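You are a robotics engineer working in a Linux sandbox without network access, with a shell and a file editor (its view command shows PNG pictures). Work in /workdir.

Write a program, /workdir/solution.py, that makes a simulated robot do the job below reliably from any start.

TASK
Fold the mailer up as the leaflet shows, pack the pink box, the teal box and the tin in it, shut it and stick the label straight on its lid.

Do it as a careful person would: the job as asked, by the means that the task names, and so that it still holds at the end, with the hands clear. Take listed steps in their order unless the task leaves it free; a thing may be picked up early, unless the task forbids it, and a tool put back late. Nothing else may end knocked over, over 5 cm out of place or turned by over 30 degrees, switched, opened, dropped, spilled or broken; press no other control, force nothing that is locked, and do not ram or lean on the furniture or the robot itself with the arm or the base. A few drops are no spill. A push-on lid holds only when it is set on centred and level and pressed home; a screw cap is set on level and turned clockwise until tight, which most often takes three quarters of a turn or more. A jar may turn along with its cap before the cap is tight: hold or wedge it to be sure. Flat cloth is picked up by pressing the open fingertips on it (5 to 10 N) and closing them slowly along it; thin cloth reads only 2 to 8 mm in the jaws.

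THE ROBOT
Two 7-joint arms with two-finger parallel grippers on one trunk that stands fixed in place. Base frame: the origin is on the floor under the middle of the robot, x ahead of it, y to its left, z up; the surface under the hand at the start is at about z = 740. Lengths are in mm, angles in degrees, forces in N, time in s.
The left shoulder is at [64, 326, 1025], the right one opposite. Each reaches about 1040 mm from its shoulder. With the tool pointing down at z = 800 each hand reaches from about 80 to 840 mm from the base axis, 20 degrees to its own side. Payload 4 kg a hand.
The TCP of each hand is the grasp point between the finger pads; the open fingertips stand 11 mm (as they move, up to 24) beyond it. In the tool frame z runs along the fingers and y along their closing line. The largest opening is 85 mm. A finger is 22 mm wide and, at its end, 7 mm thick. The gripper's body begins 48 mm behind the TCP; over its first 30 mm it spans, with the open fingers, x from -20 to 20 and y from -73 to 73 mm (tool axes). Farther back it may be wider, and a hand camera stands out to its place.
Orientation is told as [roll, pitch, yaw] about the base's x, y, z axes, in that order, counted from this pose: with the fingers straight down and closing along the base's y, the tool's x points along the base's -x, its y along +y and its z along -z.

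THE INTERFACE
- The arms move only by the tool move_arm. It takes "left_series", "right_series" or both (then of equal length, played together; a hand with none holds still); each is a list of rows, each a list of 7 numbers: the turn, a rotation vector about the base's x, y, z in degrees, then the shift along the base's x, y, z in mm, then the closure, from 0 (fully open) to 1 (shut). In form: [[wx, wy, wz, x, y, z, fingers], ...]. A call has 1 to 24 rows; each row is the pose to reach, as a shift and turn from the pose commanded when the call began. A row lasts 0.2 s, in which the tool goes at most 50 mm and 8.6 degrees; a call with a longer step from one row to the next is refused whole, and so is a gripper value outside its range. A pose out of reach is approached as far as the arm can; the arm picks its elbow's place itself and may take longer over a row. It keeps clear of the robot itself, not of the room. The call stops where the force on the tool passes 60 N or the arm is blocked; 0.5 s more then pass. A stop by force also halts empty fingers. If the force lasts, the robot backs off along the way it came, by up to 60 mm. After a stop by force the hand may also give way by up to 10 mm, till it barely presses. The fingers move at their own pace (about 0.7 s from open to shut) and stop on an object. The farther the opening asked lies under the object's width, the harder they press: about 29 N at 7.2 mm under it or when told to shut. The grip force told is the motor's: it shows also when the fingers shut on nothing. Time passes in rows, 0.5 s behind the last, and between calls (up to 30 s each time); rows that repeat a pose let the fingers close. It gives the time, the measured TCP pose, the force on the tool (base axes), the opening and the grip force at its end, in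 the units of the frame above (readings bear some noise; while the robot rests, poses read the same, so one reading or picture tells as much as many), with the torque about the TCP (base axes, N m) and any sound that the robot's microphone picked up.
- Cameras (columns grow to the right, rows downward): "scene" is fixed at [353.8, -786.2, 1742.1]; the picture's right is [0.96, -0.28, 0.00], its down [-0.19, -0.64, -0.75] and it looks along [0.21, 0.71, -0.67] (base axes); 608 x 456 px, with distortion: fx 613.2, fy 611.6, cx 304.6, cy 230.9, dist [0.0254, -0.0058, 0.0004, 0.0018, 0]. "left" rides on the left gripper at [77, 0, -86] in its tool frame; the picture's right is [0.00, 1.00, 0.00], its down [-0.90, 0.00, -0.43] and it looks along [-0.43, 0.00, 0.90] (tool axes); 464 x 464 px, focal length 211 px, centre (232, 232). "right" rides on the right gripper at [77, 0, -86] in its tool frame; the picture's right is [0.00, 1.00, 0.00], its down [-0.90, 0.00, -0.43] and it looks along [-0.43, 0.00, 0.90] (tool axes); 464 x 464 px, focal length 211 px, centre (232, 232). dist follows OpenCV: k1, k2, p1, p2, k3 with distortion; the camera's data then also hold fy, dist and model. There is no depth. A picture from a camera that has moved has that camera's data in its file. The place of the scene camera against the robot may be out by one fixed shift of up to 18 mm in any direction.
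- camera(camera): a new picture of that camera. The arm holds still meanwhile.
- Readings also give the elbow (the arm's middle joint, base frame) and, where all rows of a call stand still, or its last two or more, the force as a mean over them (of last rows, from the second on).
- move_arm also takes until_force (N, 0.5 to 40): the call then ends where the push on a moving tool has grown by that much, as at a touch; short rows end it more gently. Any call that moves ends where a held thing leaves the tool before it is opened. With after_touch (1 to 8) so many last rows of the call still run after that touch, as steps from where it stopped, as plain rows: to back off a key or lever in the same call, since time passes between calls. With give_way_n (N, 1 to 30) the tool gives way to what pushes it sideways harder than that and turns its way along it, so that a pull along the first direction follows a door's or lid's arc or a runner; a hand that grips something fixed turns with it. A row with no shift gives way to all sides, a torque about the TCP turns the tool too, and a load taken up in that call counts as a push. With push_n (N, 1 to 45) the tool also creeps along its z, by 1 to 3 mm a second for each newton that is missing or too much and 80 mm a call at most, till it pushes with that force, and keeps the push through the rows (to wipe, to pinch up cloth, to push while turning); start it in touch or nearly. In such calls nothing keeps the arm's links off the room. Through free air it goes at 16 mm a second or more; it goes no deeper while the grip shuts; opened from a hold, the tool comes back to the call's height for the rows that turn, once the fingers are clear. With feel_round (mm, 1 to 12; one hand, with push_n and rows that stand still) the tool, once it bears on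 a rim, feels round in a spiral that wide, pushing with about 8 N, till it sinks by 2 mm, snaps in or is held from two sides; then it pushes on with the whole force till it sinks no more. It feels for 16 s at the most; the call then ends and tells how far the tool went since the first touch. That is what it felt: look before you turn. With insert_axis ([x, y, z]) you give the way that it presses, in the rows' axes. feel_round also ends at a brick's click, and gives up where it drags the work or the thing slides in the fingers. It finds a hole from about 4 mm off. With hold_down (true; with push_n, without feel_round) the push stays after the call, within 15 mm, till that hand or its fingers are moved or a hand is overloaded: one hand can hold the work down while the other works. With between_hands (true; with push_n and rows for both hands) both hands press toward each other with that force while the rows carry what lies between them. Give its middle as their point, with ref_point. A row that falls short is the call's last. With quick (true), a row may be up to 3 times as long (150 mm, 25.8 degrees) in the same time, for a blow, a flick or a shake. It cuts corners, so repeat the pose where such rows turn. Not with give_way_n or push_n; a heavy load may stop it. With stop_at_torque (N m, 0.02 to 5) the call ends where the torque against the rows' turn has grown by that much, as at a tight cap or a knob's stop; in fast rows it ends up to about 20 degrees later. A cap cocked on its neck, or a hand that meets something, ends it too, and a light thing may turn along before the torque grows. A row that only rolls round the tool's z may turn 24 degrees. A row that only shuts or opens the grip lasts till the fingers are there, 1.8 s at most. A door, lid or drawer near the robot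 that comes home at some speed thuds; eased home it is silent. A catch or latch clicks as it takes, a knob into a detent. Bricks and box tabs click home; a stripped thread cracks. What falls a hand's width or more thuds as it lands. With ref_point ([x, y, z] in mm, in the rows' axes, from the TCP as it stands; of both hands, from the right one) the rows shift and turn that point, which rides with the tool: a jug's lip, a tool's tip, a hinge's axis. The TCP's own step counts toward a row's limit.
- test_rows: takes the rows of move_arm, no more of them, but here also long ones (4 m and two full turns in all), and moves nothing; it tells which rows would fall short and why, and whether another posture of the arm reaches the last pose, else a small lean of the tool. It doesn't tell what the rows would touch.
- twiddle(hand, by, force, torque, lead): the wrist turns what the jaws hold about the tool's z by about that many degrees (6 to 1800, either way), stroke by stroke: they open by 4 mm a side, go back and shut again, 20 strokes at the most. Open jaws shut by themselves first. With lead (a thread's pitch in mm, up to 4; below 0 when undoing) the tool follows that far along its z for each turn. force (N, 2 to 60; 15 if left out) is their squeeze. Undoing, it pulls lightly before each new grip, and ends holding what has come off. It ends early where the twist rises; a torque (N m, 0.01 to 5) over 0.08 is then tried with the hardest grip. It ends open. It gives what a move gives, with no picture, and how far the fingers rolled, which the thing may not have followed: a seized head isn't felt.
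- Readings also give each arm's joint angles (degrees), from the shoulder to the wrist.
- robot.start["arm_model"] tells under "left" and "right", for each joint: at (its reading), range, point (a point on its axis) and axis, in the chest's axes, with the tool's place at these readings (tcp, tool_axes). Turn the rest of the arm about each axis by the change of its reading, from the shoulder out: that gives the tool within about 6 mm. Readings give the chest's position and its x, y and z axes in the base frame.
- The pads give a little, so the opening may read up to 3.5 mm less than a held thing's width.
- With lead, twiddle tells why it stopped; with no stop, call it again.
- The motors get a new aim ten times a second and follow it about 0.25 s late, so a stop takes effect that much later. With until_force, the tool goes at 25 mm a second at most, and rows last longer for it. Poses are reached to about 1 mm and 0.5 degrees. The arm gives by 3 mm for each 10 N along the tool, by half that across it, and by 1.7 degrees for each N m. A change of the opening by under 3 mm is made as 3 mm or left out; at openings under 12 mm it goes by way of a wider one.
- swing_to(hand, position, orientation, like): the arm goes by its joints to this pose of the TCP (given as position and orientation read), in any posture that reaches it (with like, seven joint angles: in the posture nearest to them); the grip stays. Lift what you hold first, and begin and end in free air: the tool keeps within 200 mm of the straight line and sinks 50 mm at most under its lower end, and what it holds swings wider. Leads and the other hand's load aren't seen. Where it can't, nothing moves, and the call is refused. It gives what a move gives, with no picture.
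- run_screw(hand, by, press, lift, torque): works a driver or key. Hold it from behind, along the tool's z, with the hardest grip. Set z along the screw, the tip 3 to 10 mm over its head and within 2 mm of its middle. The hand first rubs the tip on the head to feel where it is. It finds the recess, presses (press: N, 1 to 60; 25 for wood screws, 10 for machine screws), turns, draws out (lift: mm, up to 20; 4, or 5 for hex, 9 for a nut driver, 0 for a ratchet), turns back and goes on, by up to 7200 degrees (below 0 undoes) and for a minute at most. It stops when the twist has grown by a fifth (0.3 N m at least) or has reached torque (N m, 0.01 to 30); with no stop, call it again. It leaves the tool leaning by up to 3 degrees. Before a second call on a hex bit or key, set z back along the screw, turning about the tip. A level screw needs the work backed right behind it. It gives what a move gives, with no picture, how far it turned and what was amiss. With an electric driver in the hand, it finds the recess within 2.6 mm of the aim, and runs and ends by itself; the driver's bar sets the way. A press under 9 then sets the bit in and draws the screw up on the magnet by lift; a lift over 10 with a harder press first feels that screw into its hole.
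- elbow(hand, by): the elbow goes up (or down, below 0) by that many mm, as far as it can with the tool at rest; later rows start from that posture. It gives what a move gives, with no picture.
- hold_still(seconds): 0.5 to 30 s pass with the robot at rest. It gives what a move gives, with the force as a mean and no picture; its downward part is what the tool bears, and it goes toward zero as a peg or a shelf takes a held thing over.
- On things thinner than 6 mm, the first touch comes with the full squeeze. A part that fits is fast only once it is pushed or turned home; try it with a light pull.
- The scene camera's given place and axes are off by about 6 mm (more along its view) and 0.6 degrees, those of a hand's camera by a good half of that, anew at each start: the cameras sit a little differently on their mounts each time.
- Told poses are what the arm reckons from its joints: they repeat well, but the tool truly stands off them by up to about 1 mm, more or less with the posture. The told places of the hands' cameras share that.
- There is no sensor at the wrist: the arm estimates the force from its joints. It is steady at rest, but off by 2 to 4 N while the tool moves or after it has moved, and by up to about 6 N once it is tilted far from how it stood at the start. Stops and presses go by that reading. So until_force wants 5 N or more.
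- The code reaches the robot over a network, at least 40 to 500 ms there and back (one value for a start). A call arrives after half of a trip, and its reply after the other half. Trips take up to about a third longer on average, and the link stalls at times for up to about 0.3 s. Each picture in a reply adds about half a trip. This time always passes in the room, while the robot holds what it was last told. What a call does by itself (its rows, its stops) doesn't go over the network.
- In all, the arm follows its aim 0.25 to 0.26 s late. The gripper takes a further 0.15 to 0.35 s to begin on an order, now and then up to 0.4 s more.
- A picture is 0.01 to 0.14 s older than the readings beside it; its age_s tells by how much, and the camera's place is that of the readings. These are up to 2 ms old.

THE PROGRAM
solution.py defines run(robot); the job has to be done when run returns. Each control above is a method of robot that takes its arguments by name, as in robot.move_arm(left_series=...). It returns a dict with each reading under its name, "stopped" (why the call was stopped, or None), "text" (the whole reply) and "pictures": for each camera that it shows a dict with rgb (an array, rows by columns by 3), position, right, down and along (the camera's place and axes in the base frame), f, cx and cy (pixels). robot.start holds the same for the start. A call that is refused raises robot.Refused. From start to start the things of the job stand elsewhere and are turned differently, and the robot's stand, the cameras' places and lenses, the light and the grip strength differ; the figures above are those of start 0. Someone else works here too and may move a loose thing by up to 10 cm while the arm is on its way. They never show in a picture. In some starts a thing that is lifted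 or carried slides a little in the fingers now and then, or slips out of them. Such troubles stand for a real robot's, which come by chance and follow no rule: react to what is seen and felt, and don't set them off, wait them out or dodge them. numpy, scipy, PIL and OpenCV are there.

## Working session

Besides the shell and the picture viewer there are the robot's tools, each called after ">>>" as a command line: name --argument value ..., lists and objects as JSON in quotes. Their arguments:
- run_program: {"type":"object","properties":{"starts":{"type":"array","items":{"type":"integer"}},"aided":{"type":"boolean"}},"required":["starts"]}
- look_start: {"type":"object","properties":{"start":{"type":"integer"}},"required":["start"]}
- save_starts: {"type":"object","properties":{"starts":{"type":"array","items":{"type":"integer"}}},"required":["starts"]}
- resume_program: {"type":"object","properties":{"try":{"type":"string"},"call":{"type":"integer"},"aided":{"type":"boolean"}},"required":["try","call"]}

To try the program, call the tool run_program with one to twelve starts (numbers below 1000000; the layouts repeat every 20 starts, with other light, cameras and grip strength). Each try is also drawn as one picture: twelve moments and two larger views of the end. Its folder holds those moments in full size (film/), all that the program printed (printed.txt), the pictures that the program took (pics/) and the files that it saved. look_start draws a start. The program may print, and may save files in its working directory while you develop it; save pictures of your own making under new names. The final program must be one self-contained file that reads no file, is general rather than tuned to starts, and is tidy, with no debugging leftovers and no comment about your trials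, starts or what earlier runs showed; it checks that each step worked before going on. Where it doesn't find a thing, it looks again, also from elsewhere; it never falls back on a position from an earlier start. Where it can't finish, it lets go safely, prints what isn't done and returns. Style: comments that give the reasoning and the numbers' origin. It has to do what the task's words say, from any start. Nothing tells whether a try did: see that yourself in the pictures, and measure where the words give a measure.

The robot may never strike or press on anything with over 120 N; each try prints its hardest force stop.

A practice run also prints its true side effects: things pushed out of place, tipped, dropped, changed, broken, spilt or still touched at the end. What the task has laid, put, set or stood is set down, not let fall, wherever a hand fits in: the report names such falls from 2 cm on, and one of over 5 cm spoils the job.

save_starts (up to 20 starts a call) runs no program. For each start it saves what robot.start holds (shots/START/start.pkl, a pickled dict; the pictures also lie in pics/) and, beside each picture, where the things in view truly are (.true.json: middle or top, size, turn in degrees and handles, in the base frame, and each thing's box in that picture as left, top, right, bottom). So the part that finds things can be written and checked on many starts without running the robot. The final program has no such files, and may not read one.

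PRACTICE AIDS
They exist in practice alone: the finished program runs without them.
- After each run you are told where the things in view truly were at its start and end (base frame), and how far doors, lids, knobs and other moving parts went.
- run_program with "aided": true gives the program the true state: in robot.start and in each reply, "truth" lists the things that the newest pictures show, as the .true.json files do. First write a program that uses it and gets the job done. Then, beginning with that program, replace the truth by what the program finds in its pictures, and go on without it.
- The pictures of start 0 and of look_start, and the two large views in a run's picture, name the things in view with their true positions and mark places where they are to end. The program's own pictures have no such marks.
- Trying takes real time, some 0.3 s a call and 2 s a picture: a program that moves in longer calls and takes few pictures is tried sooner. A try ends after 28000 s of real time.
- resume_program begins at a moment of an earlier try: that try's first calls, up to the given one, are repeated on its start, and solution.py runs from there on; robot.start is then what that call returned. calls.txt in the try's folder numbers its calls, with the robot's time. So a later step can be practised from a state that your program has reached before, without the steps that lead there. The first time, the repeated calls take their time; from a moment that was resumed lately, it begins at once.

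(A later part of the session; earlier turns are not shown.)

```bash
cd /workdir && cat src/d_fold.py src/e_move.py
```

```text
# ------------------------------------------------------------ working on the card
#
# A crease springs back to about 0.6 of the angle it was bent to, so every wall and flap
# is bent far past its place. The blank weighs next to nothing: while one hand bends, the
# other holds. The arm gives about 0.4 mm for each newton, so a pose that lies 5 mm inside
# the card presses on it with 10 to 15 N. The places in the poses come from the panels'
# sizes above, half the card's thickness (1.5) and the finger's (22 wide, 7 thick); the
# leans keep the gripper's body and camera off the table, the lid and the other hand.

def viewpoint(box, side, heading):
    """Above one end of the box, the box in the part of the picture that the fingers leave free."""
    p = box.at((side * 130, -45, 255))
    camera = vec(cos(heading), sin(heading), 0)
    fingers = unit(box.at((0, 10, 20)) - 45 * camera - p)
    return Pose(p, spin(lean_and_heading(tool(fingers, camera))[0]) @ upright(heading), 60)


def check_grip(hand, low, high, what):
    if not low <= hand.gap <= high:
        raise Trouble(f'the {hand.name} hand missed {what} (its jaws read {hand.gap:.1f} mm)')


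class Ear(namedtuple('Ear', 'box side wall camera', defaults=[1])):
    """Poses for work on an ear, the only edge of the flat blank that is easy to get hold of."""

    def holding(self, z, x=45, y=-20):
        """For the other hand, on the floor panel."""
        return self.box.tip((-self.side * x, y, 4.5 + z), leaning(-self.side, 8, 0, -self.side * X))

    def at_end(self, out, z):
        R = leaning(self.side, 7, 0, self.camera * self.wall * Y)
        return self.box.pad((self.side * (133 + out), self.wall * 69, z), R, 51, self.side * X)

    def lifting(self, bite=5):
        """The pad presses into the 43 mm long ear's end and takes it along by friction."""
        def at(angle):
            return self.at_end((43 - bite) * cos(angle) - 43, (43 - bite) * sin(angle) + min(3, 0.3 * angle))

        return [self.at_end(8, 8), self.at_end(7, 0), at(0), *sweep(at, 0, 80, step=5), self.at_end(-30, 58)]

    def flattening(self):
        """The shut fingertips' edge takes a raised ear down again, 30 mm from its crease."""
        def at(angle):
            return self.box.tip((self.side * (83 + 30 * cos(angle)), self.wall * 69, 3 + 30 * sin(angle)),
                                leaning(self.side, 0, 0, self.camera * self.wall * Y))

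        return [*[at(70).raised(35)] * 4, *sweep(at, 70, -6, step=10), *[at(-6)] * 8, at(0).raised(60)]

    def pinch(self, wall_angle, ear_angle=0, gap=0, slant=68, out=0, sink=0):
        along = vec(0, self.wall * cos(wall_angle), sin(wall_angle))
        across = self.side * X * cos(ear_angle) + np.cross(self.wall * X, along) * sin(ear_angle)
        point = vec(self.side * (90 + out), self.wall * 49.5, 1.5 - sink) + 17 * across + 21 * along
        return self.box.tip(point, pinching(along, across, slant, self.camera), gap)


def take_ear(hand, ear, flat, slant, then=()):
    """Pinch an ear upright, lifting it first if it is `flat`. The other hand stays on the floor panel."""
    holder = hand.rig.hands[-hand.side]
    around, shut = ear.pinch(0, 80, 76, slant, out=4), ear.pinch(0, 80, 0, slant)
    holder.reach([ear.holding(10), ear.holding(70)])
    holder.go(ear.holding(-9), step=6)
    for bite in (5, 7.5) if flat else (0,):     # the second try allows for a fit that is 2 mm out
        if flat:
            lift = ear.lifting(bite)
            regrip = hand.arm.hop(lift[-1], around, 70, back=35)
            hand.reach([*lift, *regrip, *then])
            hand.go(*lift[1:3], step=3)
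            hand.go(*lift[3:], step=10)
            hand.go(*regrip)
        else:
            hand.reach([around, *then], back=35)
        hand.go(*[shut] * 5)
        if hand.gap > 1.6:
            break
    check_grip(hand, 1.6, 4.6, 'the ear')


def bend_wall(rig, box, wall, flat):
    """Bend the front or back wall up by its left ear."""
    left, right, ear = rig.hands[LEFT], rig.hands[RIGHT], Ear(box, LEFT, wall)
    # The ear is straightened as the wall rises, which keeps the wrist off the table. It is bent past
    # straight: turned in by even 10 degrees, it wedges on the side flap when the wall is laid over.
    rise = sweep(ear.pinch, (0, 80), (5, 65), (35, 45), (65, 20), (85, 0), (85, -22), (85, 0))
    over = sweep(lambda angle: ear.pinch(angle, sink=1), 85, 124)
    loose = ear.pinch(72, gap=17)
    leave = sweep(ear.pinch, 124, 72) + [loose] * 4 + [loose.backed(60).raised(10)]
    take_ear(left, ear, flat, 68, rise + over + leave)
    left.go(*rise)
    right.go(ear.holding(70), ear.holding(120, 215, -35))
    left.go(*over, *over[-1:] * 8, *leave, step=15)


def crease_wall(rig, box, wall, standing):
    """Lay a wall that stands at an angle over onto the floor panel, so that it stays upright."""
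    left, right = rig.hands[LEFT], rig.hands[RIGHT]
    start = min(standing - 10, 75)

    def face(angle, radius, off):
        return (wall * (49.5 + radius * cos(angle) + 1.5 * sin(angle) + off),
                1.5 + radius * sin(angle) - 1.5 * cos(angle))

    if wall == BACK:
        def hold(z):
            return box.tip((-162, 0, 5.3 + z), leaning(LEFT, 12, 0, -X))

        def push(angle, x=-30, radius=43, out=8, back=8, off=0):
            return box.tip((x, *face(angle, radius, off)), leaning(RIGHT, out, -back, Y), spot=-11 * X)

        # The lid stands on this wall: sweep it over by its top first, then slide down to the wall.
        swept = ([push(start, 40, 172, 35, 0, off=25)]
                 + sweep(lambda angle: push(angle, 40, 172, 35, 0), start, 130, step=5)
                 + sweep(push, (130, 40, 172, 35, 0), (132, -30, 43, 8, 8), step=10))
        clear = push(80, 40, 120, 35, 0, off=40)
        back, press = 0, 15
    else:
        def hold(z):
            return box.tip((-35, 18, 5 + z), leaning(LEFT, 20, 12))

        def push(angle, off=0):
            return box.tip((45, *face(angle, 42, off + 7)), leaning(RIGHT, 8, 12, X)).raised(1)

        swept = [push(start, off=25)] + sweep(push, start, 132, step=5)
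        clear = push(80, off=40).raised(40)
        back, press = 70, 13

    def flatten(angle):
        return push(angle).raised(-np.interp(angle, (100, 124, 132, 150, 161), (1, 2, 3, 9, 12)))

    down, up = sweep(flatten, 132, 163, step=3), sweep(flatten, 163, 100, step=4) + [clear]
    left.reach([hold(10), hold(10).backed(back)], back=back)
    left.go(hold(-press), step=6)
    right.reach(swept + down + up)
    right.go(*swept, *down)
    rig.pause(6)    # the crease creeps under load
    right.go(*up, step=15)
    left.go(hold(10).backed(80))


def wall_grip(box, side, z, gap=0):
    return box.tip((side * 35, -49.5, z), leaning(side, 12, 0, side * X), gap)


def take_front_wall(rig, box, side, then=()):
    """Pinch the front wall low down: that fixes the box and can carry it."""
    hand = rig.hands[side]
    hand.reach([wall_grip(box, side, 70, 30), wall_grip(box, side, 16, 30), *then])
    hand.go(wall_grip(box, side, 16, 30), *[wall_grip(box, side, 16)] * 5, step=15)
    check_grip(hand, 1.6, 4.6, 'the front wall')
    return hand


def leave_front_wall(hand, box):
    side = hand.side
    hand.go(wall_grip(box, side, 16), *[wall_grip(box, side, 16, 26)] * 4, wall_grip(box, side, 100, 26),
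            step=20)


def ear_push(box, side, wall, angle, radius=None, off=0):
    """The shut fingertips behind an ear; the edge of theirs that bears changes as the ear turns."""
    if radius is None:
        radius = np.interp(angle, (0, 70, 90, 110, 150), (30, 33, 27, 25, 32))
    x = 95.4 + radius * cos(angle) + 1.5 * sin(angle)
    inward = radius * sin(angle) - 1.5 * cos(angle) - off + np.interp(angle, (70, 110), (-11, 11))
    front = np.interp(angle, (0, 80), (0, 18)) if wall == BACK else 0   # keeps the hand off the lid
    return box.tip((side * x, wall * (49.5 - inward), 13), leaning(side, 40, front))


def fold_ears(rig, box, side):
    hand = rig.hands[side]
    for wall in (BACK, FRONT):
        def push(angle):
            return ear_push(box, side, wall, angle)

        behind = ear_push(box, side, wall, 0, 26, 38)
        inward, outward = sweep(push, 0, 152, step=8), sweep(push, 152, 55, step=10)
        hand.reach([behind, *inward], CLEAR if wall == BACK else 90, back=70)
        hand.go(push(0), *inward, step=10)
        rig.pause(3)
        hand.go(*outward, outward[-1].backed(80), step=20)


def scoop_side(rig, box, side, held):
    """Tip the box, gripped when it lay at `held`, so that a finger gets under the side flap; raise that."""
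    hand, holder = rig.hands[side], rig.hands[-side]

    def tipped(angle):
        return wall_grip(held.hinged(vec(0, 51, 0), -angle * X), -side, 15)

    def finger(out, z):
        return box.pad((side * (93.5 + out), -32, z), leaning(side, 40, 0), 51, side * X)

    def lifting(angle):
        return finger(86 * cos(angle), 7 + 86 * sin(angle) - 6 * min(1, angle / 45))

    holder.go(*sweep(tipped, 0, 12, step=3))
    hand.reach([finger(112, 20), lifting(88)], 90)
    hand.go(finger(112, 7), finger(86, 7), *sweep(lifting, 0, 20, step=5), step=6)
    holder.go(*sweep(tipped, 12, 0, step=3), wall_grip(held, -side, 12))
    hand.go(*sweep(lifting, 20, 88, step=5), finger(20, 90), finger(50, 130), step=12)


def rolling(box, side, x, z, out, gap=58):
    return box.pad((side * x, -2, z + 1), leaning(side, out, 5), gap, -side * X)


def roll_side(rig, box, side, curled):
    """Roll the side flap over the ears, squeeze it into a double wall and press its tab home."""
    hand = rig.hands[side]

    def keys(*rows):
        return [rolling(box, side, *row) for row in rows]

    def astride(z, gap):
        return box.tip((side * 91.5, -2, z), leaning(side, 0, 5), gap)

    def on_top(z):
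        return box.tip((side * 90, 0, z), leaning(side, 0, 6))

    if curled:  # from an earlier roll: the outer finger has to stand it up before the inner one bears
        up = keys((90, 66, 25, 70), (36, 70, 25, 70), (58, 62, 25, 44))
        over = keys((57, 48, 12, 42), (60, 24, 0, 38))
    else:       # the inner finger leads the flap's end up, over and down; the outer one arrives outside
        up = keys((200, 46, 25), *[(99.7 + 92 * cos(a) + 1.5 * sin(a), 92 * sin(a) - 1.5 * cos(a) - 1.5, 25)
                                   for a in (33, 42, 52, 62, 72, 82, 90)], (80, 88, 25), (64, 77, 25))
        over = keys((57, 67, 22), (57, 56, 18), (58, 46, 12), (60, 36, 6), (61, 23, 0))
    hand.reach(up + over, 130)
    hand.go(*up[1:], step=8)
    hand.go(*over, *[astride(22, 38)] * 3, step=6, turn=4)
    # The tab scrapes over the floor on its last 15 mm: a low grip that lifts a little eases it.
    # Sinking again leads the tab into its slot, and a push on the wall's top clicks it home.
    clicks = rig.clicks
    for lift in (3, 6, 3):
        hand.go(*[astride(12, 32)] * 3, *[astride(12, 20)] * 2, *[astride(12 + lift, 0)] * 7, step=25)
        if 12 < hand.gap < 25:
            continue
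        check_grip(hand, 7, 12, 'the inner wall')   # outer wall, ears and inner wall are 3 mm each
        hand.go(*[astride(7, 0)] * 4, *[astride(9, 34)] * 5, astride(90, 34), *[on_top(90)] * 4, on_top(60))
        hand.go(*[on_top(42)] * 3, step=3)
        hand.go(on_top(90), *[astride(90, 34)] * 3)
        if rig.clicks > clicks:
            return
    raise Trouble('its tab did not click home')


def bend_wings(rig, box):
    """Pinch both wings of the upright lid and swing them in, one hand holding for the other."""
    def on_wing(side, angle, gap=0):
        along = vec(side * cos(angle), -sin(angle), 0)
        return box.tip(vec(side * 82, 50.5, 106) + 20 * along, pinching(along, Z, 55, -1), gap)

    def swung(side, *angles):
        return sweep(lambda angle: on_wing(side, angle), *angles)

    for side, hand in rig.hands.items():
        hand.reach([on_wing(side, 0, 34), *swung(side, 0, 132, 68)], back=50)
    rig.together(lambda side: [on_wing(side, 0)] * 5)
    for hand in rig.hands.values():
        check_grip(hand, 1.6, 4.6, 'a wing')
    for side in (RIGHT, LEFT):
        rig.hands[side].go(*swung(side, 0, 132), *[on_wing(side, 132)] * 8, *swung(side, 132, 68))
    rig.together(lambda side: [on_wing(side, 68, 17)] * 4 + [on_wing(side, 68, 17).backed(70)])


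def crease_wings(rig, box):
    """Slide the jaws over lid and wing and squeeze the wing flat: then it rests past square."""
    def astride(side, x, gap, behind=54.5, z=104):
        return box.tip((side * x, behind - gap / 2, z), leaning(side, 35, 0, side * X), gap)

    for side, hand in rig.hands.items():
        hand.reach([astride(side, 130, 28), astride(side, 68, 28)], back=40)
    rig.together(lambda side: [astride(side, 68, 28)], step=6)
    rig.together(lambda side: [astride(side, 68, 20)] * 3 + [astride(side, 68, 13, 53)] * 3
                 + [astride(side, 68, 8, 52).opened(3)] * 13)
    rig.together(lambda side: [astride(side, 68, 16)] * 3 + [astride(side, 68, 28)] * 3
                 + [astride(side, 130, 28)], step=8)
    rig.together(lambda side: [astride(side, 175, 28, z=170)])


def on_side_wall(box, z):
    return box.tip((-97.5, 0, 50 + z), leaning(LEFT, 20, 0, -X), 66)


def hold_side_wall(rig, box):
    """The left hand presses on the top of its side wall, outside of the lid's way."""
    hand = rig.hands[LEFT]
    hand.reach([on_side_wall(box, 8)], back=60)
    hand.go(*[on_side_wall(box, -15)] * 3, step=4)


def leave_side_wall(rig, box):
    rig.hands[LEFT].go(on_side_wall(box, 5), on_side_wall(box, 5).backed(90))


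def bend_tuck(rig, box):
    """Bend the tuck flap only so far that it keeps the spring that later holds the lid down."""
    hand = rig.hands[RIGHT]

    def on_tuck(angle, gap=0):
        along = vec(0, -sin(angle), cos(angle))
        return box.tip(vec(15, 51.5, 146) + 20 * along, pinching(along, X, 40, -1), gap)

    bend, unbend = sweep(on_tuck, 0, 100, step=5), sweep(on_tuck, 100, 48)
    hold_side_wall(rig, box)
    hand.reach([on_tuck(0, 34), *bend, *unbend], 250, back=50)
    hand.go(*[on_tuck(0)] * 5)
    check_grip(hand, 1.6, 4.6, 'the tuck flap')
    hand.go(*bend, *bend[-1:] * 10, *unbend, *[on_tuck(48, 17)] * 4, on_tuck(48, 17).backed(60))
    leave_side_wall(rig, box)


def shut_lid(rig, box, bent, tucked):
    """Hold lid and tuck flap in a V between the jaws and lead the flap in behind the front wall."""
    hand = rig.hands[RIGHT]
    slope = 88.5 if bent < 8 else 90 - bent     # a lid that has been down before stays half shut

    def on_lid(angle, along, off):
        return vec(49.5 - along * cos(angle) + off * sin(angle), 50.6 + along * sin(angle) + off * cos(angle))

    def on_flap(angle, flap, along):
        return on_lid(angle, 95.5 + along * cos(flap) + 1.5 * sin(flap), 1.5 * cos(flap) - along * sin(flap))

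    def jaws(y, z, pitch, gap=24, finger=-1):
        toward = finger * vec(0, sin(pitch), cos(pitch))
        return box.pad((20, y, z), leaning(RIGHT, 12, 90 - pitch, X), gap, toward, ahead=2.3)

    def vee(angle):
        """The lower pad bears on the flap, which is bent to 130 degrees, 26 mm from its crease."""
        return *on_flap(angle, 130, 26), angle + np.interp(angle, (15, 45, 88.5), (35, 25, 0)), 24

    def on_top(angle, pitch=80, gap=46, off=1.5):
        return jaws(*on_lid(angle, 69.5, off), pitch, gap, 1)

    if bent < 25:
        keys = [(*on_lid(slope, along, off), slope, 24) for along, off in ((145, -15), (100, -16))]
    else:   # pressed from above, such a lid would give before its flap: gather that in by its end
        y, z = on_flap(slope, tucked, 42)
        keys = [(y - 8, z + 50, 90, 85), (y - 8, z - 9, 90, 85), (y, z - 9, 90, 78),
                (*on_flap(slope, slope + 45, 42) - (0, 8), 85, 66)]
    down = [jaws(*keys[0]), *sweep(jaws, *keys, vee(slope), step=5)]
    swing = sweep(lambda angle: jaws(*vee(angle)), slope, 15, step=4)
    # With the flap's end behind the wall, the lower finger steps out and the upper one presses on.
    let_in = sweep(on_top, (15, 50, 24), (13, 80, 46), step=5)
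    hold_side_wall(rig, box)
    hand.reach(down + swing + let_in, 250)
    hand.go(*down)
    hand.go(*swing)
    hand.go(*let_in)
    hand.go(on_top(6), *[on_top(0, off=-1)] * 3, *[on_top(0, off=-6)] * 8, on_top(10), step=3)
    hand.go(on_top(0, off=90))
    leave_side_wall(rig, box)


# ------------------------------------------------------ making room, moving the blank
#
# Outlines, in the mailer's frame, of what the hands sweep while they fold: below the height
# of the label feeder, and below that of the things to be packed (with a lane behind the lid).

HANDS_ZONE = prism([(-385, -105), (-385, 105), (-265, 138), (215, 135), (275, 118), (302, 16),
                    (302, -50), (270, -195), (200, -235), (-265, -135)], 0, 1)
LOW_ZONES = (prism(mirrored((275, -130), (275, 130)), 0, 1), prism(mirrored((185, 0), (185, 300)), 0, 1))
HUB = vec(0, 35, 0)     # middle of the smallest circle round the blank, close to its centre of mass


def low_zones(*frames):
    return [frame.at(zone) for frame in frames for zone in LOW_ZONES]


def rim(solids):
    """Points round what the solids cover of the table, 15 mm apart."""
    covered = np.uint8(Map.distance(solids) == 0)
    contours = cv2.findContours(covered, cv2.RETR_EXTERNAL, cv2.CHAIN_APPROX_NONE)[0]
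    j, i = np.vstack(contours)[::3, 0].T
    return np.c_[Map.XS[i], Map.YS[j], np.full(len(i), TABLE)]


def crowding(table, points):
    """Grows as the points come within 20 mm of an obstacle, and fast once they are in it."""
    return (np.maximum(0, 20 - table.clearance(points)) ** 2).sum(axis=-1)


def work_place(table, state, items, xs, ideal):
    """Where the mailer should lie: clear of obstacles, with few items in the way, near the `ideal`.

    Both arms reach all that they have to with the box between 20 mm right and 100 mm left.
    """
    square = Frame.on_table(*ideal, SQUARE)
    outline = square.local(rim([square.at(HANDS_ZONE),
                                *mailer_solids({**state, 'x': ideal[0], 'y': ideal[1], 'yaw': SQUARE})]))

    def cost(place):
        box = Frame.on_table(*place, SQUARE)
        return (crowding(table, box.at(outline)) / 10 + np.abs(np.subtract(place, ideal)) @ (1, 0.2)
                + 8 * (Map.away(low_zones(box), items.values()) <= 35).sum())

    x, y = min(product(xs, range(-20, 101, 10)), key=cost)
    return Frame.on_table(x, y, SQUARE)


def route(table, state, goal):
    """Frames that lead the mailer to the goal: straight, or turning it where there is room."""
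    box = frame_of(state)
    outline = box.local(rim(mailer_solids(state))) - HUB
    start, turn = np.r_[box.at(HUB)[:2], state['yaw']], wrap(SQUARE - state['yaw'])
    ways = []
    for turn in (turn, turn - 360 * np.sign(turn)):
        end = np.r_[goal.at(HUB)[:2], start[2] + turn]
        ways.append([start, end])
        for x, y in product(np.arange(table.edge + 45, 680, 25), range(-120, 170, 25)):
            ways.append([start, (x, y, start[2]), (x, y, end[2]), end])

    def stops(keys):
        return np.array(sweep(vec, *np.array(keys) * (1, 1, 3), step=15)) / (1, 1, 3)

    def cost(keys):
        x, y, yaw = stops(keys).T[..., None]
        points = np.stack([x + cos(yaw) * outline[:, 0] - sin(yaw) * outline[:, 1],
                           y + sin(yaw) * outline[:, 0] + cos(yaw) * outline[:, 1]], axis=-1)
        return len(x) + crowding(table, points).sum() / 100

    return [Frame.on_table(*stop).shifted(*-HUB) for stop in stops(min(ways, key=cost))]


def choose_ear(rig, table, state, items, walls, frames):
    """The hand and ear with which the blank gets farthest along the frames, and how many it passes."""
    box = frame_of(state)

    def drawback(choice):
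        hand, ear = choice
        end, held = ear.at_end(0, 0).p, ear.holding(0).p
        room = min([table.clearance(end[None])[0]]
                   + [np.hypot(item['x'] - end[0], item['y'] - end[1]) for item in items.values()])
        return (10 * max(0, 60 - room)                                  # for the open finger
                + max(0, 60 + hand.side * (end[1] - held[1]))           # arms should not cross
                - 100 * (state['ear', ear.side, ear.wall] > 30) - 40 * (ear.side == LEFT))

    choices = sorted([(hand, Ear(box, side, wall, camera)) for hand, side, wall, camera
                      in product(rig.hands.values(), (LEFT, RIGHT), walls, (1, -1))], key=drawback)
    for (low, high), share in product(((-np.inf, 100), (100, 250)), (1, 0.7, 0.4, 0.2)):
        count = max(1, round(share * len(frames)))
        for hand, ear in (choice for choice in choices if low <= drawback(choice) < high):
            poses = [ear._replace(box=frame).pinch(0, 80, slant=90) for frame in [box] + frames[:count]]
            if (hand.best_room(ear.lifting()[::9] + poses) > 8
                    and rig.hands[-hand.side].best_room([ear.holding(0)]) > 8):
                return hand, ear, count
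    raise Trouble('no ear of the blank can be reached')


def drag_by_ear(hand, ear, flat, frames):
    """Pressed fingertips would hold the blank to the table as fast as to themselves: it needs a handle."""
    holder, there = hand.rig.hands[-hand.side], ear._replace(box=frames[-1])
    # As the jaws open, the ear springs back against one of them and sets the blank back by 8 mm.
    way = [ear._replace(box=frame).pinch(0, 80, slant=90) for frame in frames]
    way.append(there.pinch(0, 80, slant=90, out=8))
    take_ear(hand, ear, flat, 90, way)
    away = [ear.holding(15), ear.holding(90, 100)]  # from the other wrist, if the arm can
    if holder.arm.room(holder.read('joint angles'), holder.aim, away) > 5:
        holder.go(*away)
    holder.reach([holder.parking()])
    hand.go(*way, *[way[-1].opened(76)] * 5, hand.arm.lifted(way[-1].opened(76), 100))
    if ear.side == RIGHT:   # left raised, it would prop its wall off the floor panel
        hand.go(*there.flattening(), step=15)
    hand.reach([hand.parking()])


def drag_by_wall(rig, box, frames):
    way = [wall_grip(frame, RIGHT, 16) for frame in frames]
    hand = take_front_wall(rig, box, RIGHT, way)
    hand.go(*way)
    leave_front_wall(hand, frames[-1])
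```

```bash
cd /workdir && cat src/f_items.py src/g_label.py
```

```text
# -------------------------------------------------------------------------- packing
#
# The left hand does it, its jaws closing along the box. It leans 12 degrees to the front and
# takes each thing a little before its middle, to keep off the upright lid. The far end of the
# box is filled first, so that a thing that slips does not land on another.

BOX_SLOTS = {RIGHT: (46, 19), LEFT: (-46, 19)}
TIN_SLOT = (0, -16)
GRIP_OFFSET = {'pink box': 8, 'teal box': 8, 'tin': 1}
SKIM = 36   # things travel this high: over the others (24), yet too low to come to harm


def item_grip(frame, lean, offset, z=0):
    """On a thing that stands `z` over the frame."""
    return frame.tip((0, -offset, 11 + z), leaning(LEFT, 0, lean), 42).opened(0)


def from_shoulder(x, y):
    """Distance and bearing from the left shoulder."""
    return np.hypot(x - 60, y - 330), np.degrees(np.arctan2(y - 330, x - 60))


def grip_frames(table, name, item, solids):
    """The frames in which the jaws fit the thing, the best first: room beside it, the arm straight on."""
    straight = from_shoulder(item['x'], item['y'])[1] - 80
    yaws = straight + np.arange(0, 360, 30) if name == 'tin' else item['yaw'] + np.arange(0, 360, 90)
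    low, tall = (Map.distance([solid for solid in solids if solid[:, 2].max() > TABLE + z]) for z in (10, 70))

    def drawback(frame):
        fingers = frame.at([(x, y, 0) for x in (-40, -28, 28, 40) for y in (-18, 4)])
        body = frame.at([(-73, -25, 0), (73, -25, 0), (0, -40, 0), (0, -110, 0)])
        room = min(table.clearance(fingers).min() - 12, Map.read(low, fingers).min() - 5)
        return (40 * max(0, -room) + 10 * max(0, 20 - Map.read(tall, body).min())
                + abs(wrap(spin_of(frame.R)[2] - straight)))

    return sorted([Frame.on_table(item['x'], item['y'], yaw) for yaw in yaws], key=drawback)


def way_into(box, slot):
    """(frame, height) from beside the box over its left wall, keeping to the front, down into the slot."""
    beside, (x, y) = box.shifted(-215, -24, 0), slot
    entry = box.shifted(x - 20, -24, 3) if y < 0 else box.shifted(x, y, 3)
    return [(beside, SKIM), (beside, 61), (entry, 58), (box.shifted(x, y, 3), 58), (box.shifted(x, y, 3), -1)]


def carry_item(hand, name, grip, way, wide):
    """Take the thing, the jaws `wide` open, carry it along and set it down at the last pose by touch."""
    hand.go(grip.opened(wide).backed(45))
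    if hand.go(grip.opened(wide), until_force=12):
        raise Trouble(f'a finger met something beside the {name}')
    hand.go(*[grip] * 5)
    check_grip(hand, 18, 47, f'the {name}')     # 42 or 44 mm across, or half that if it has tipped over
    try:
        hand.go(*way[:-1], step=40, carrying=True)
    except Trouble:
        if hand.gap > 18:   # it is still held, and has to stand on something before the jaws let go
            hand.go(hand.aim.raised(grip.p[2] - hand.aim.p[2]), until_force=12, carrying=True)
        raise
    check_grip(hand, 18, 47, f'the {name}')
    if hand.go(way[-1], until_force=12, carrying=True) and hand.aim.p[2] > way[-1].p[2] + 12:
        hand.go(way[-2], *way[:-2][::-1], step=40, carrying=True)
        hand.go(grip, until_force=12, carrying=True)
        raise Trouble(f'the {name} met something on its way down, and was put back')
    loose = hand.aim.opened(52)
    hand.go(*[loose] * 5, loose.raised(90), step=20)


def free_spot(table, solids, others, item):
    """The nearest place off these solids with room all round, in easy reach; failing that, a tighter one."""
    reach = from_shoulder(*Map.CELLS.T[:2])[0]
    for room, near, far in ((58, 370, 730), (42, 330, 800)):
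        good = (table.field > room) & (Map.distance(solids) > 55) & (Map.distance(others) > room + 10)
        spots = Map.CELLS[good.ravel() & (Map.CELLS[:, 0] > table.edge + room - 8) & (Map.CELLS[:, 1] > 150)
                          & (reach > near) & (reach < far)]
        if len(spots):
            return spots[np.linalg.norm(spots - frame_of(item).origin, axis=1).argmin()]
    raise Trouble('there is no free place on the table')


def seen_inside(box, name, views):
    """Where in the box the thing's top shows (good to 10 mm), if half of it or more does."""
    spots = np.array([(x, y, 25) for x in range(-84, 85, 3) for y in range(-48, 49, 3)])
    shows = max((view.sample(np.uint8(view.masks[name]), view.project(box.at(spots))) for view in views),
                key=sum)
    return np.average(spots[:, :2], 0, shows) if shows.sum() * 3 ** 2 > 750 else None
# ------------------------------------------------------------------------ the label
#
# Its frame has x along the lines of print and y toward the feeder. The 20 mm in front of
# the feeder's bar are free to take and bend easily.

FEEDER_TOP = 75.5           # the label's height over the table while it is on the feeder
LID_TOP = 53                # the back wall's 49 mm and the card of the floor and the lid
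LABEL_PLACE = (19, 1.5, 0)  # the leaflet shows it right of the lid's middle


class LabelGrip(namedtuple('LabelGrip', 'corner skew camera')):
    """A pinch at a front corner, where the label peels easiest; the fingers point `skew` inward."""

    def at(self, frame, height, pitch, gap=0, off=0, ahead=0):
        """The free strip is bent up by `pitch`; the fingers' nearer corner keeps off the bend."""
        bend = spin(-X * pitch)
        R = bend @ spin(Z * self.corner * self.skew) @ tool(Y, self.camera * X)
        strip = vec(0, -8 - 6 * sin(self.skew), off)
        return frame.tip(vec(self.corner * 30, -10 + ahead, height) + bend @ strip, R, gap)

    def peeling(self, feeder):
        def at(*values, **options):
            return self.at(feeder, FEEDER_TOP, *values, **options)

        return [at(25, 24, off=-2), at(25), *sweep(at, 25, 68, step=5)]

    def showing(self, place):
        return [self.at(place, LID_TOP + 100, 68), self.at(place, LID_TOP + 30, 12)]

    def laying(self, place):
        """The far edge, 40 mm from the bend, touches first and stays put while the rest comes down."""
        def at(z):
            return self.at(place, LID_TOP + z, 30, ahead=40 - np.sqrt(40 ** 2 - min(z, 20) ** 2))

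        return sweep(at, 34, 5, step=4)

    def all_poses(self, feeder, place):
        return [*self.peeling(feeder), self.at(feeder, FEEDER_TOP + 70, 68), *self.showing(place),
                *self.laying(place), self.laying(place)[-1].backed(70)]


def choose_label_grip(rig, feeder, place):
    """The feeder stands on the right; which corner suits the arm depends on how it is turned."""
    best = (4, None, None)
    for side, skew, corner, camera in [*product([RIGHT], (15, 30, 0, 45), (RIGHT, LEFT), (1, -1)),
                                       *product([LEFT], (30, 15, 45), [LEFT], (-1, 1))]:
        hand, grip = rig.hands[side], LabelGrip(corner, skew, camera)
        room = hand.best_room(grip.all_poses(feeder, place), 190)
        best = max(best, (room, hand, grip), key=lambda choice: choice[0])
        if room >= ROOM - 2:
            break
    if best[1] is None:
        raise Trouble('the label cannot be reached')
    return best[1:]


def peel_label(hand, grip, feeder):
    """Pull straight up and give the glue time: it yields to a steady 3 to 6 N, the jaws' hold to about 10."""
    around, shut, *bend = grip.peeling(feeder)
    hand.go(around, step=8)
    hand.go(*[shut] * 5)
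    hand.go(*bend)
    for up in np.arange(1.5, 14, 1.5):      # each step adds about 3 N for as long as it holds
        for aside in (0, -1.5, -3, 0, 1.5):     # rocking helps to work it loose
            hand.go(grip.at(feeder.shifted(grip.corner * aside, 0, 0), FEEDER_TOP + up, 68,
                            ahead=min(0.6 * up, 2.5)))      # the wrist gives backward
            if hand.aim.p[2] - hand.pose.p[2] < 0.8:    # the arm's give tells a pull better than its force
                break
            hand.rig.pause(4)
    if hand.go(grip.at(feeder, FEEDER_TOP + 70, 68), until_force=10):
        raise Trouble('the label does not come off')


def from_above(hand, place, height):
    """A picture with the camera, which sits 77 mm beside and 86 behind the TCP, right over the place."""
    R = place.R @ tool(-Z, -hand.side * X)
    hand.reach([Pose(place.at((0, 0, LID_TOP + height)) - R @ vec(77, 0, -86), R, 85)], 150)
    return hand.picture()


def label_in_hand(other, place):
    """Where to aim so that the label, as it sits in the fingers over the lid, lands on `place`."""
    def offset(state):
        return Frame((state['x'], state['y'], 0), spin(Z * state['yaw']))

    def solids(state):
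        tilted = place.shifted(0, 0, LID_TOP + state['z']).hinged(vec(0, -10, 0), -X * state['tilt'])
        return [tilted.at(offset(state).at(SHEET))]

    shape = LABEL._replace(solids=solids)
    for height in (190, 230):
        views = [from_above(other, place, height)]
        state = search(shape, views, {'x': 0, 'y': 0, 'yaw': 0, 'z': 28, 'tilt': 19},   # it droops by 7
                       [{name: range(-15, 16, 3)} for name in ('x', 'y', 'yaw') * 2])
        state, quality = fit(shape, views, state, {**POSE_DOUBT, 'z': 4, 'tilt': 4})
        if quality > 0.4:
            return Frame(place.at(offset(state).local(np.zeros(3))), place.R @ offset(state).R.T)
    raise Trouble('the label is not in the fingers')


def label_at(views, place):
    return next((state for state in sightings(LABEL, views, LID_TOP - 1)
                 if np.linalg.norm(frame_of(state).origin - place.origin) < 35), None)


def lay_label(hand, grip, place):
    """Lay it on the lid; the other hand holds it there while the finger under it pulls off the glue."""
    other = hand.rig.hands[-hand.side]

    def pressing(z):
        """On one finger's outer edge; the hand leans out, its camera behind, to leave the arms room."""
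        return place.tip((-grip.corner * 12, 15, LID_TOP + z), leaning(other.side, 30, 0, Y),
                         spot=other.side * 7 * Y)

    for _ in range(3):
        hand.go(*grip.showing(place))
        aim = label_in_hand(other, place)
        other.reach([pressing(70), pressing(-10)], 150)
        hand.go(*grip.laying(aim), step=5)
        other.go(pressing(8))
        other.go(*[pressing(-10)] * 6, step=4)
        loose = grip.at(aim, LID_TOP + 5, 30, 10, off=5)
        hand.go(*[loose] * 5, loose.backed(40), step=3)
        hand.go(loose.backed(70).opened(0))     # if the label has come along, it is held again
        other.go(pressing(70))
        if label_at([from_above(other, place, 190)], place):
            return
        other.reach([other.parking()])
    raise Trouble('the label does not stay on the lid')


def press_label(hand, place):
    """Dab it all over, the edge that was held last; rubbing would drag the box along."""
    def at(x, y, z):
        return place.tip((x, y, LID_TOP + z), leaning(hand.side, 0, 0))

    dabs = [at(x * way, y, z) for y, way in ((20, 1), (0, -1), (-20, 1))
            for x in (-28, -9.5, 9.5, 28) for z in (14, 2, -6, -6, 14)]
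    hand.reach(dabs[::5], 130)
    hand.go(*dabs, dabs[-1].raised(70))
```

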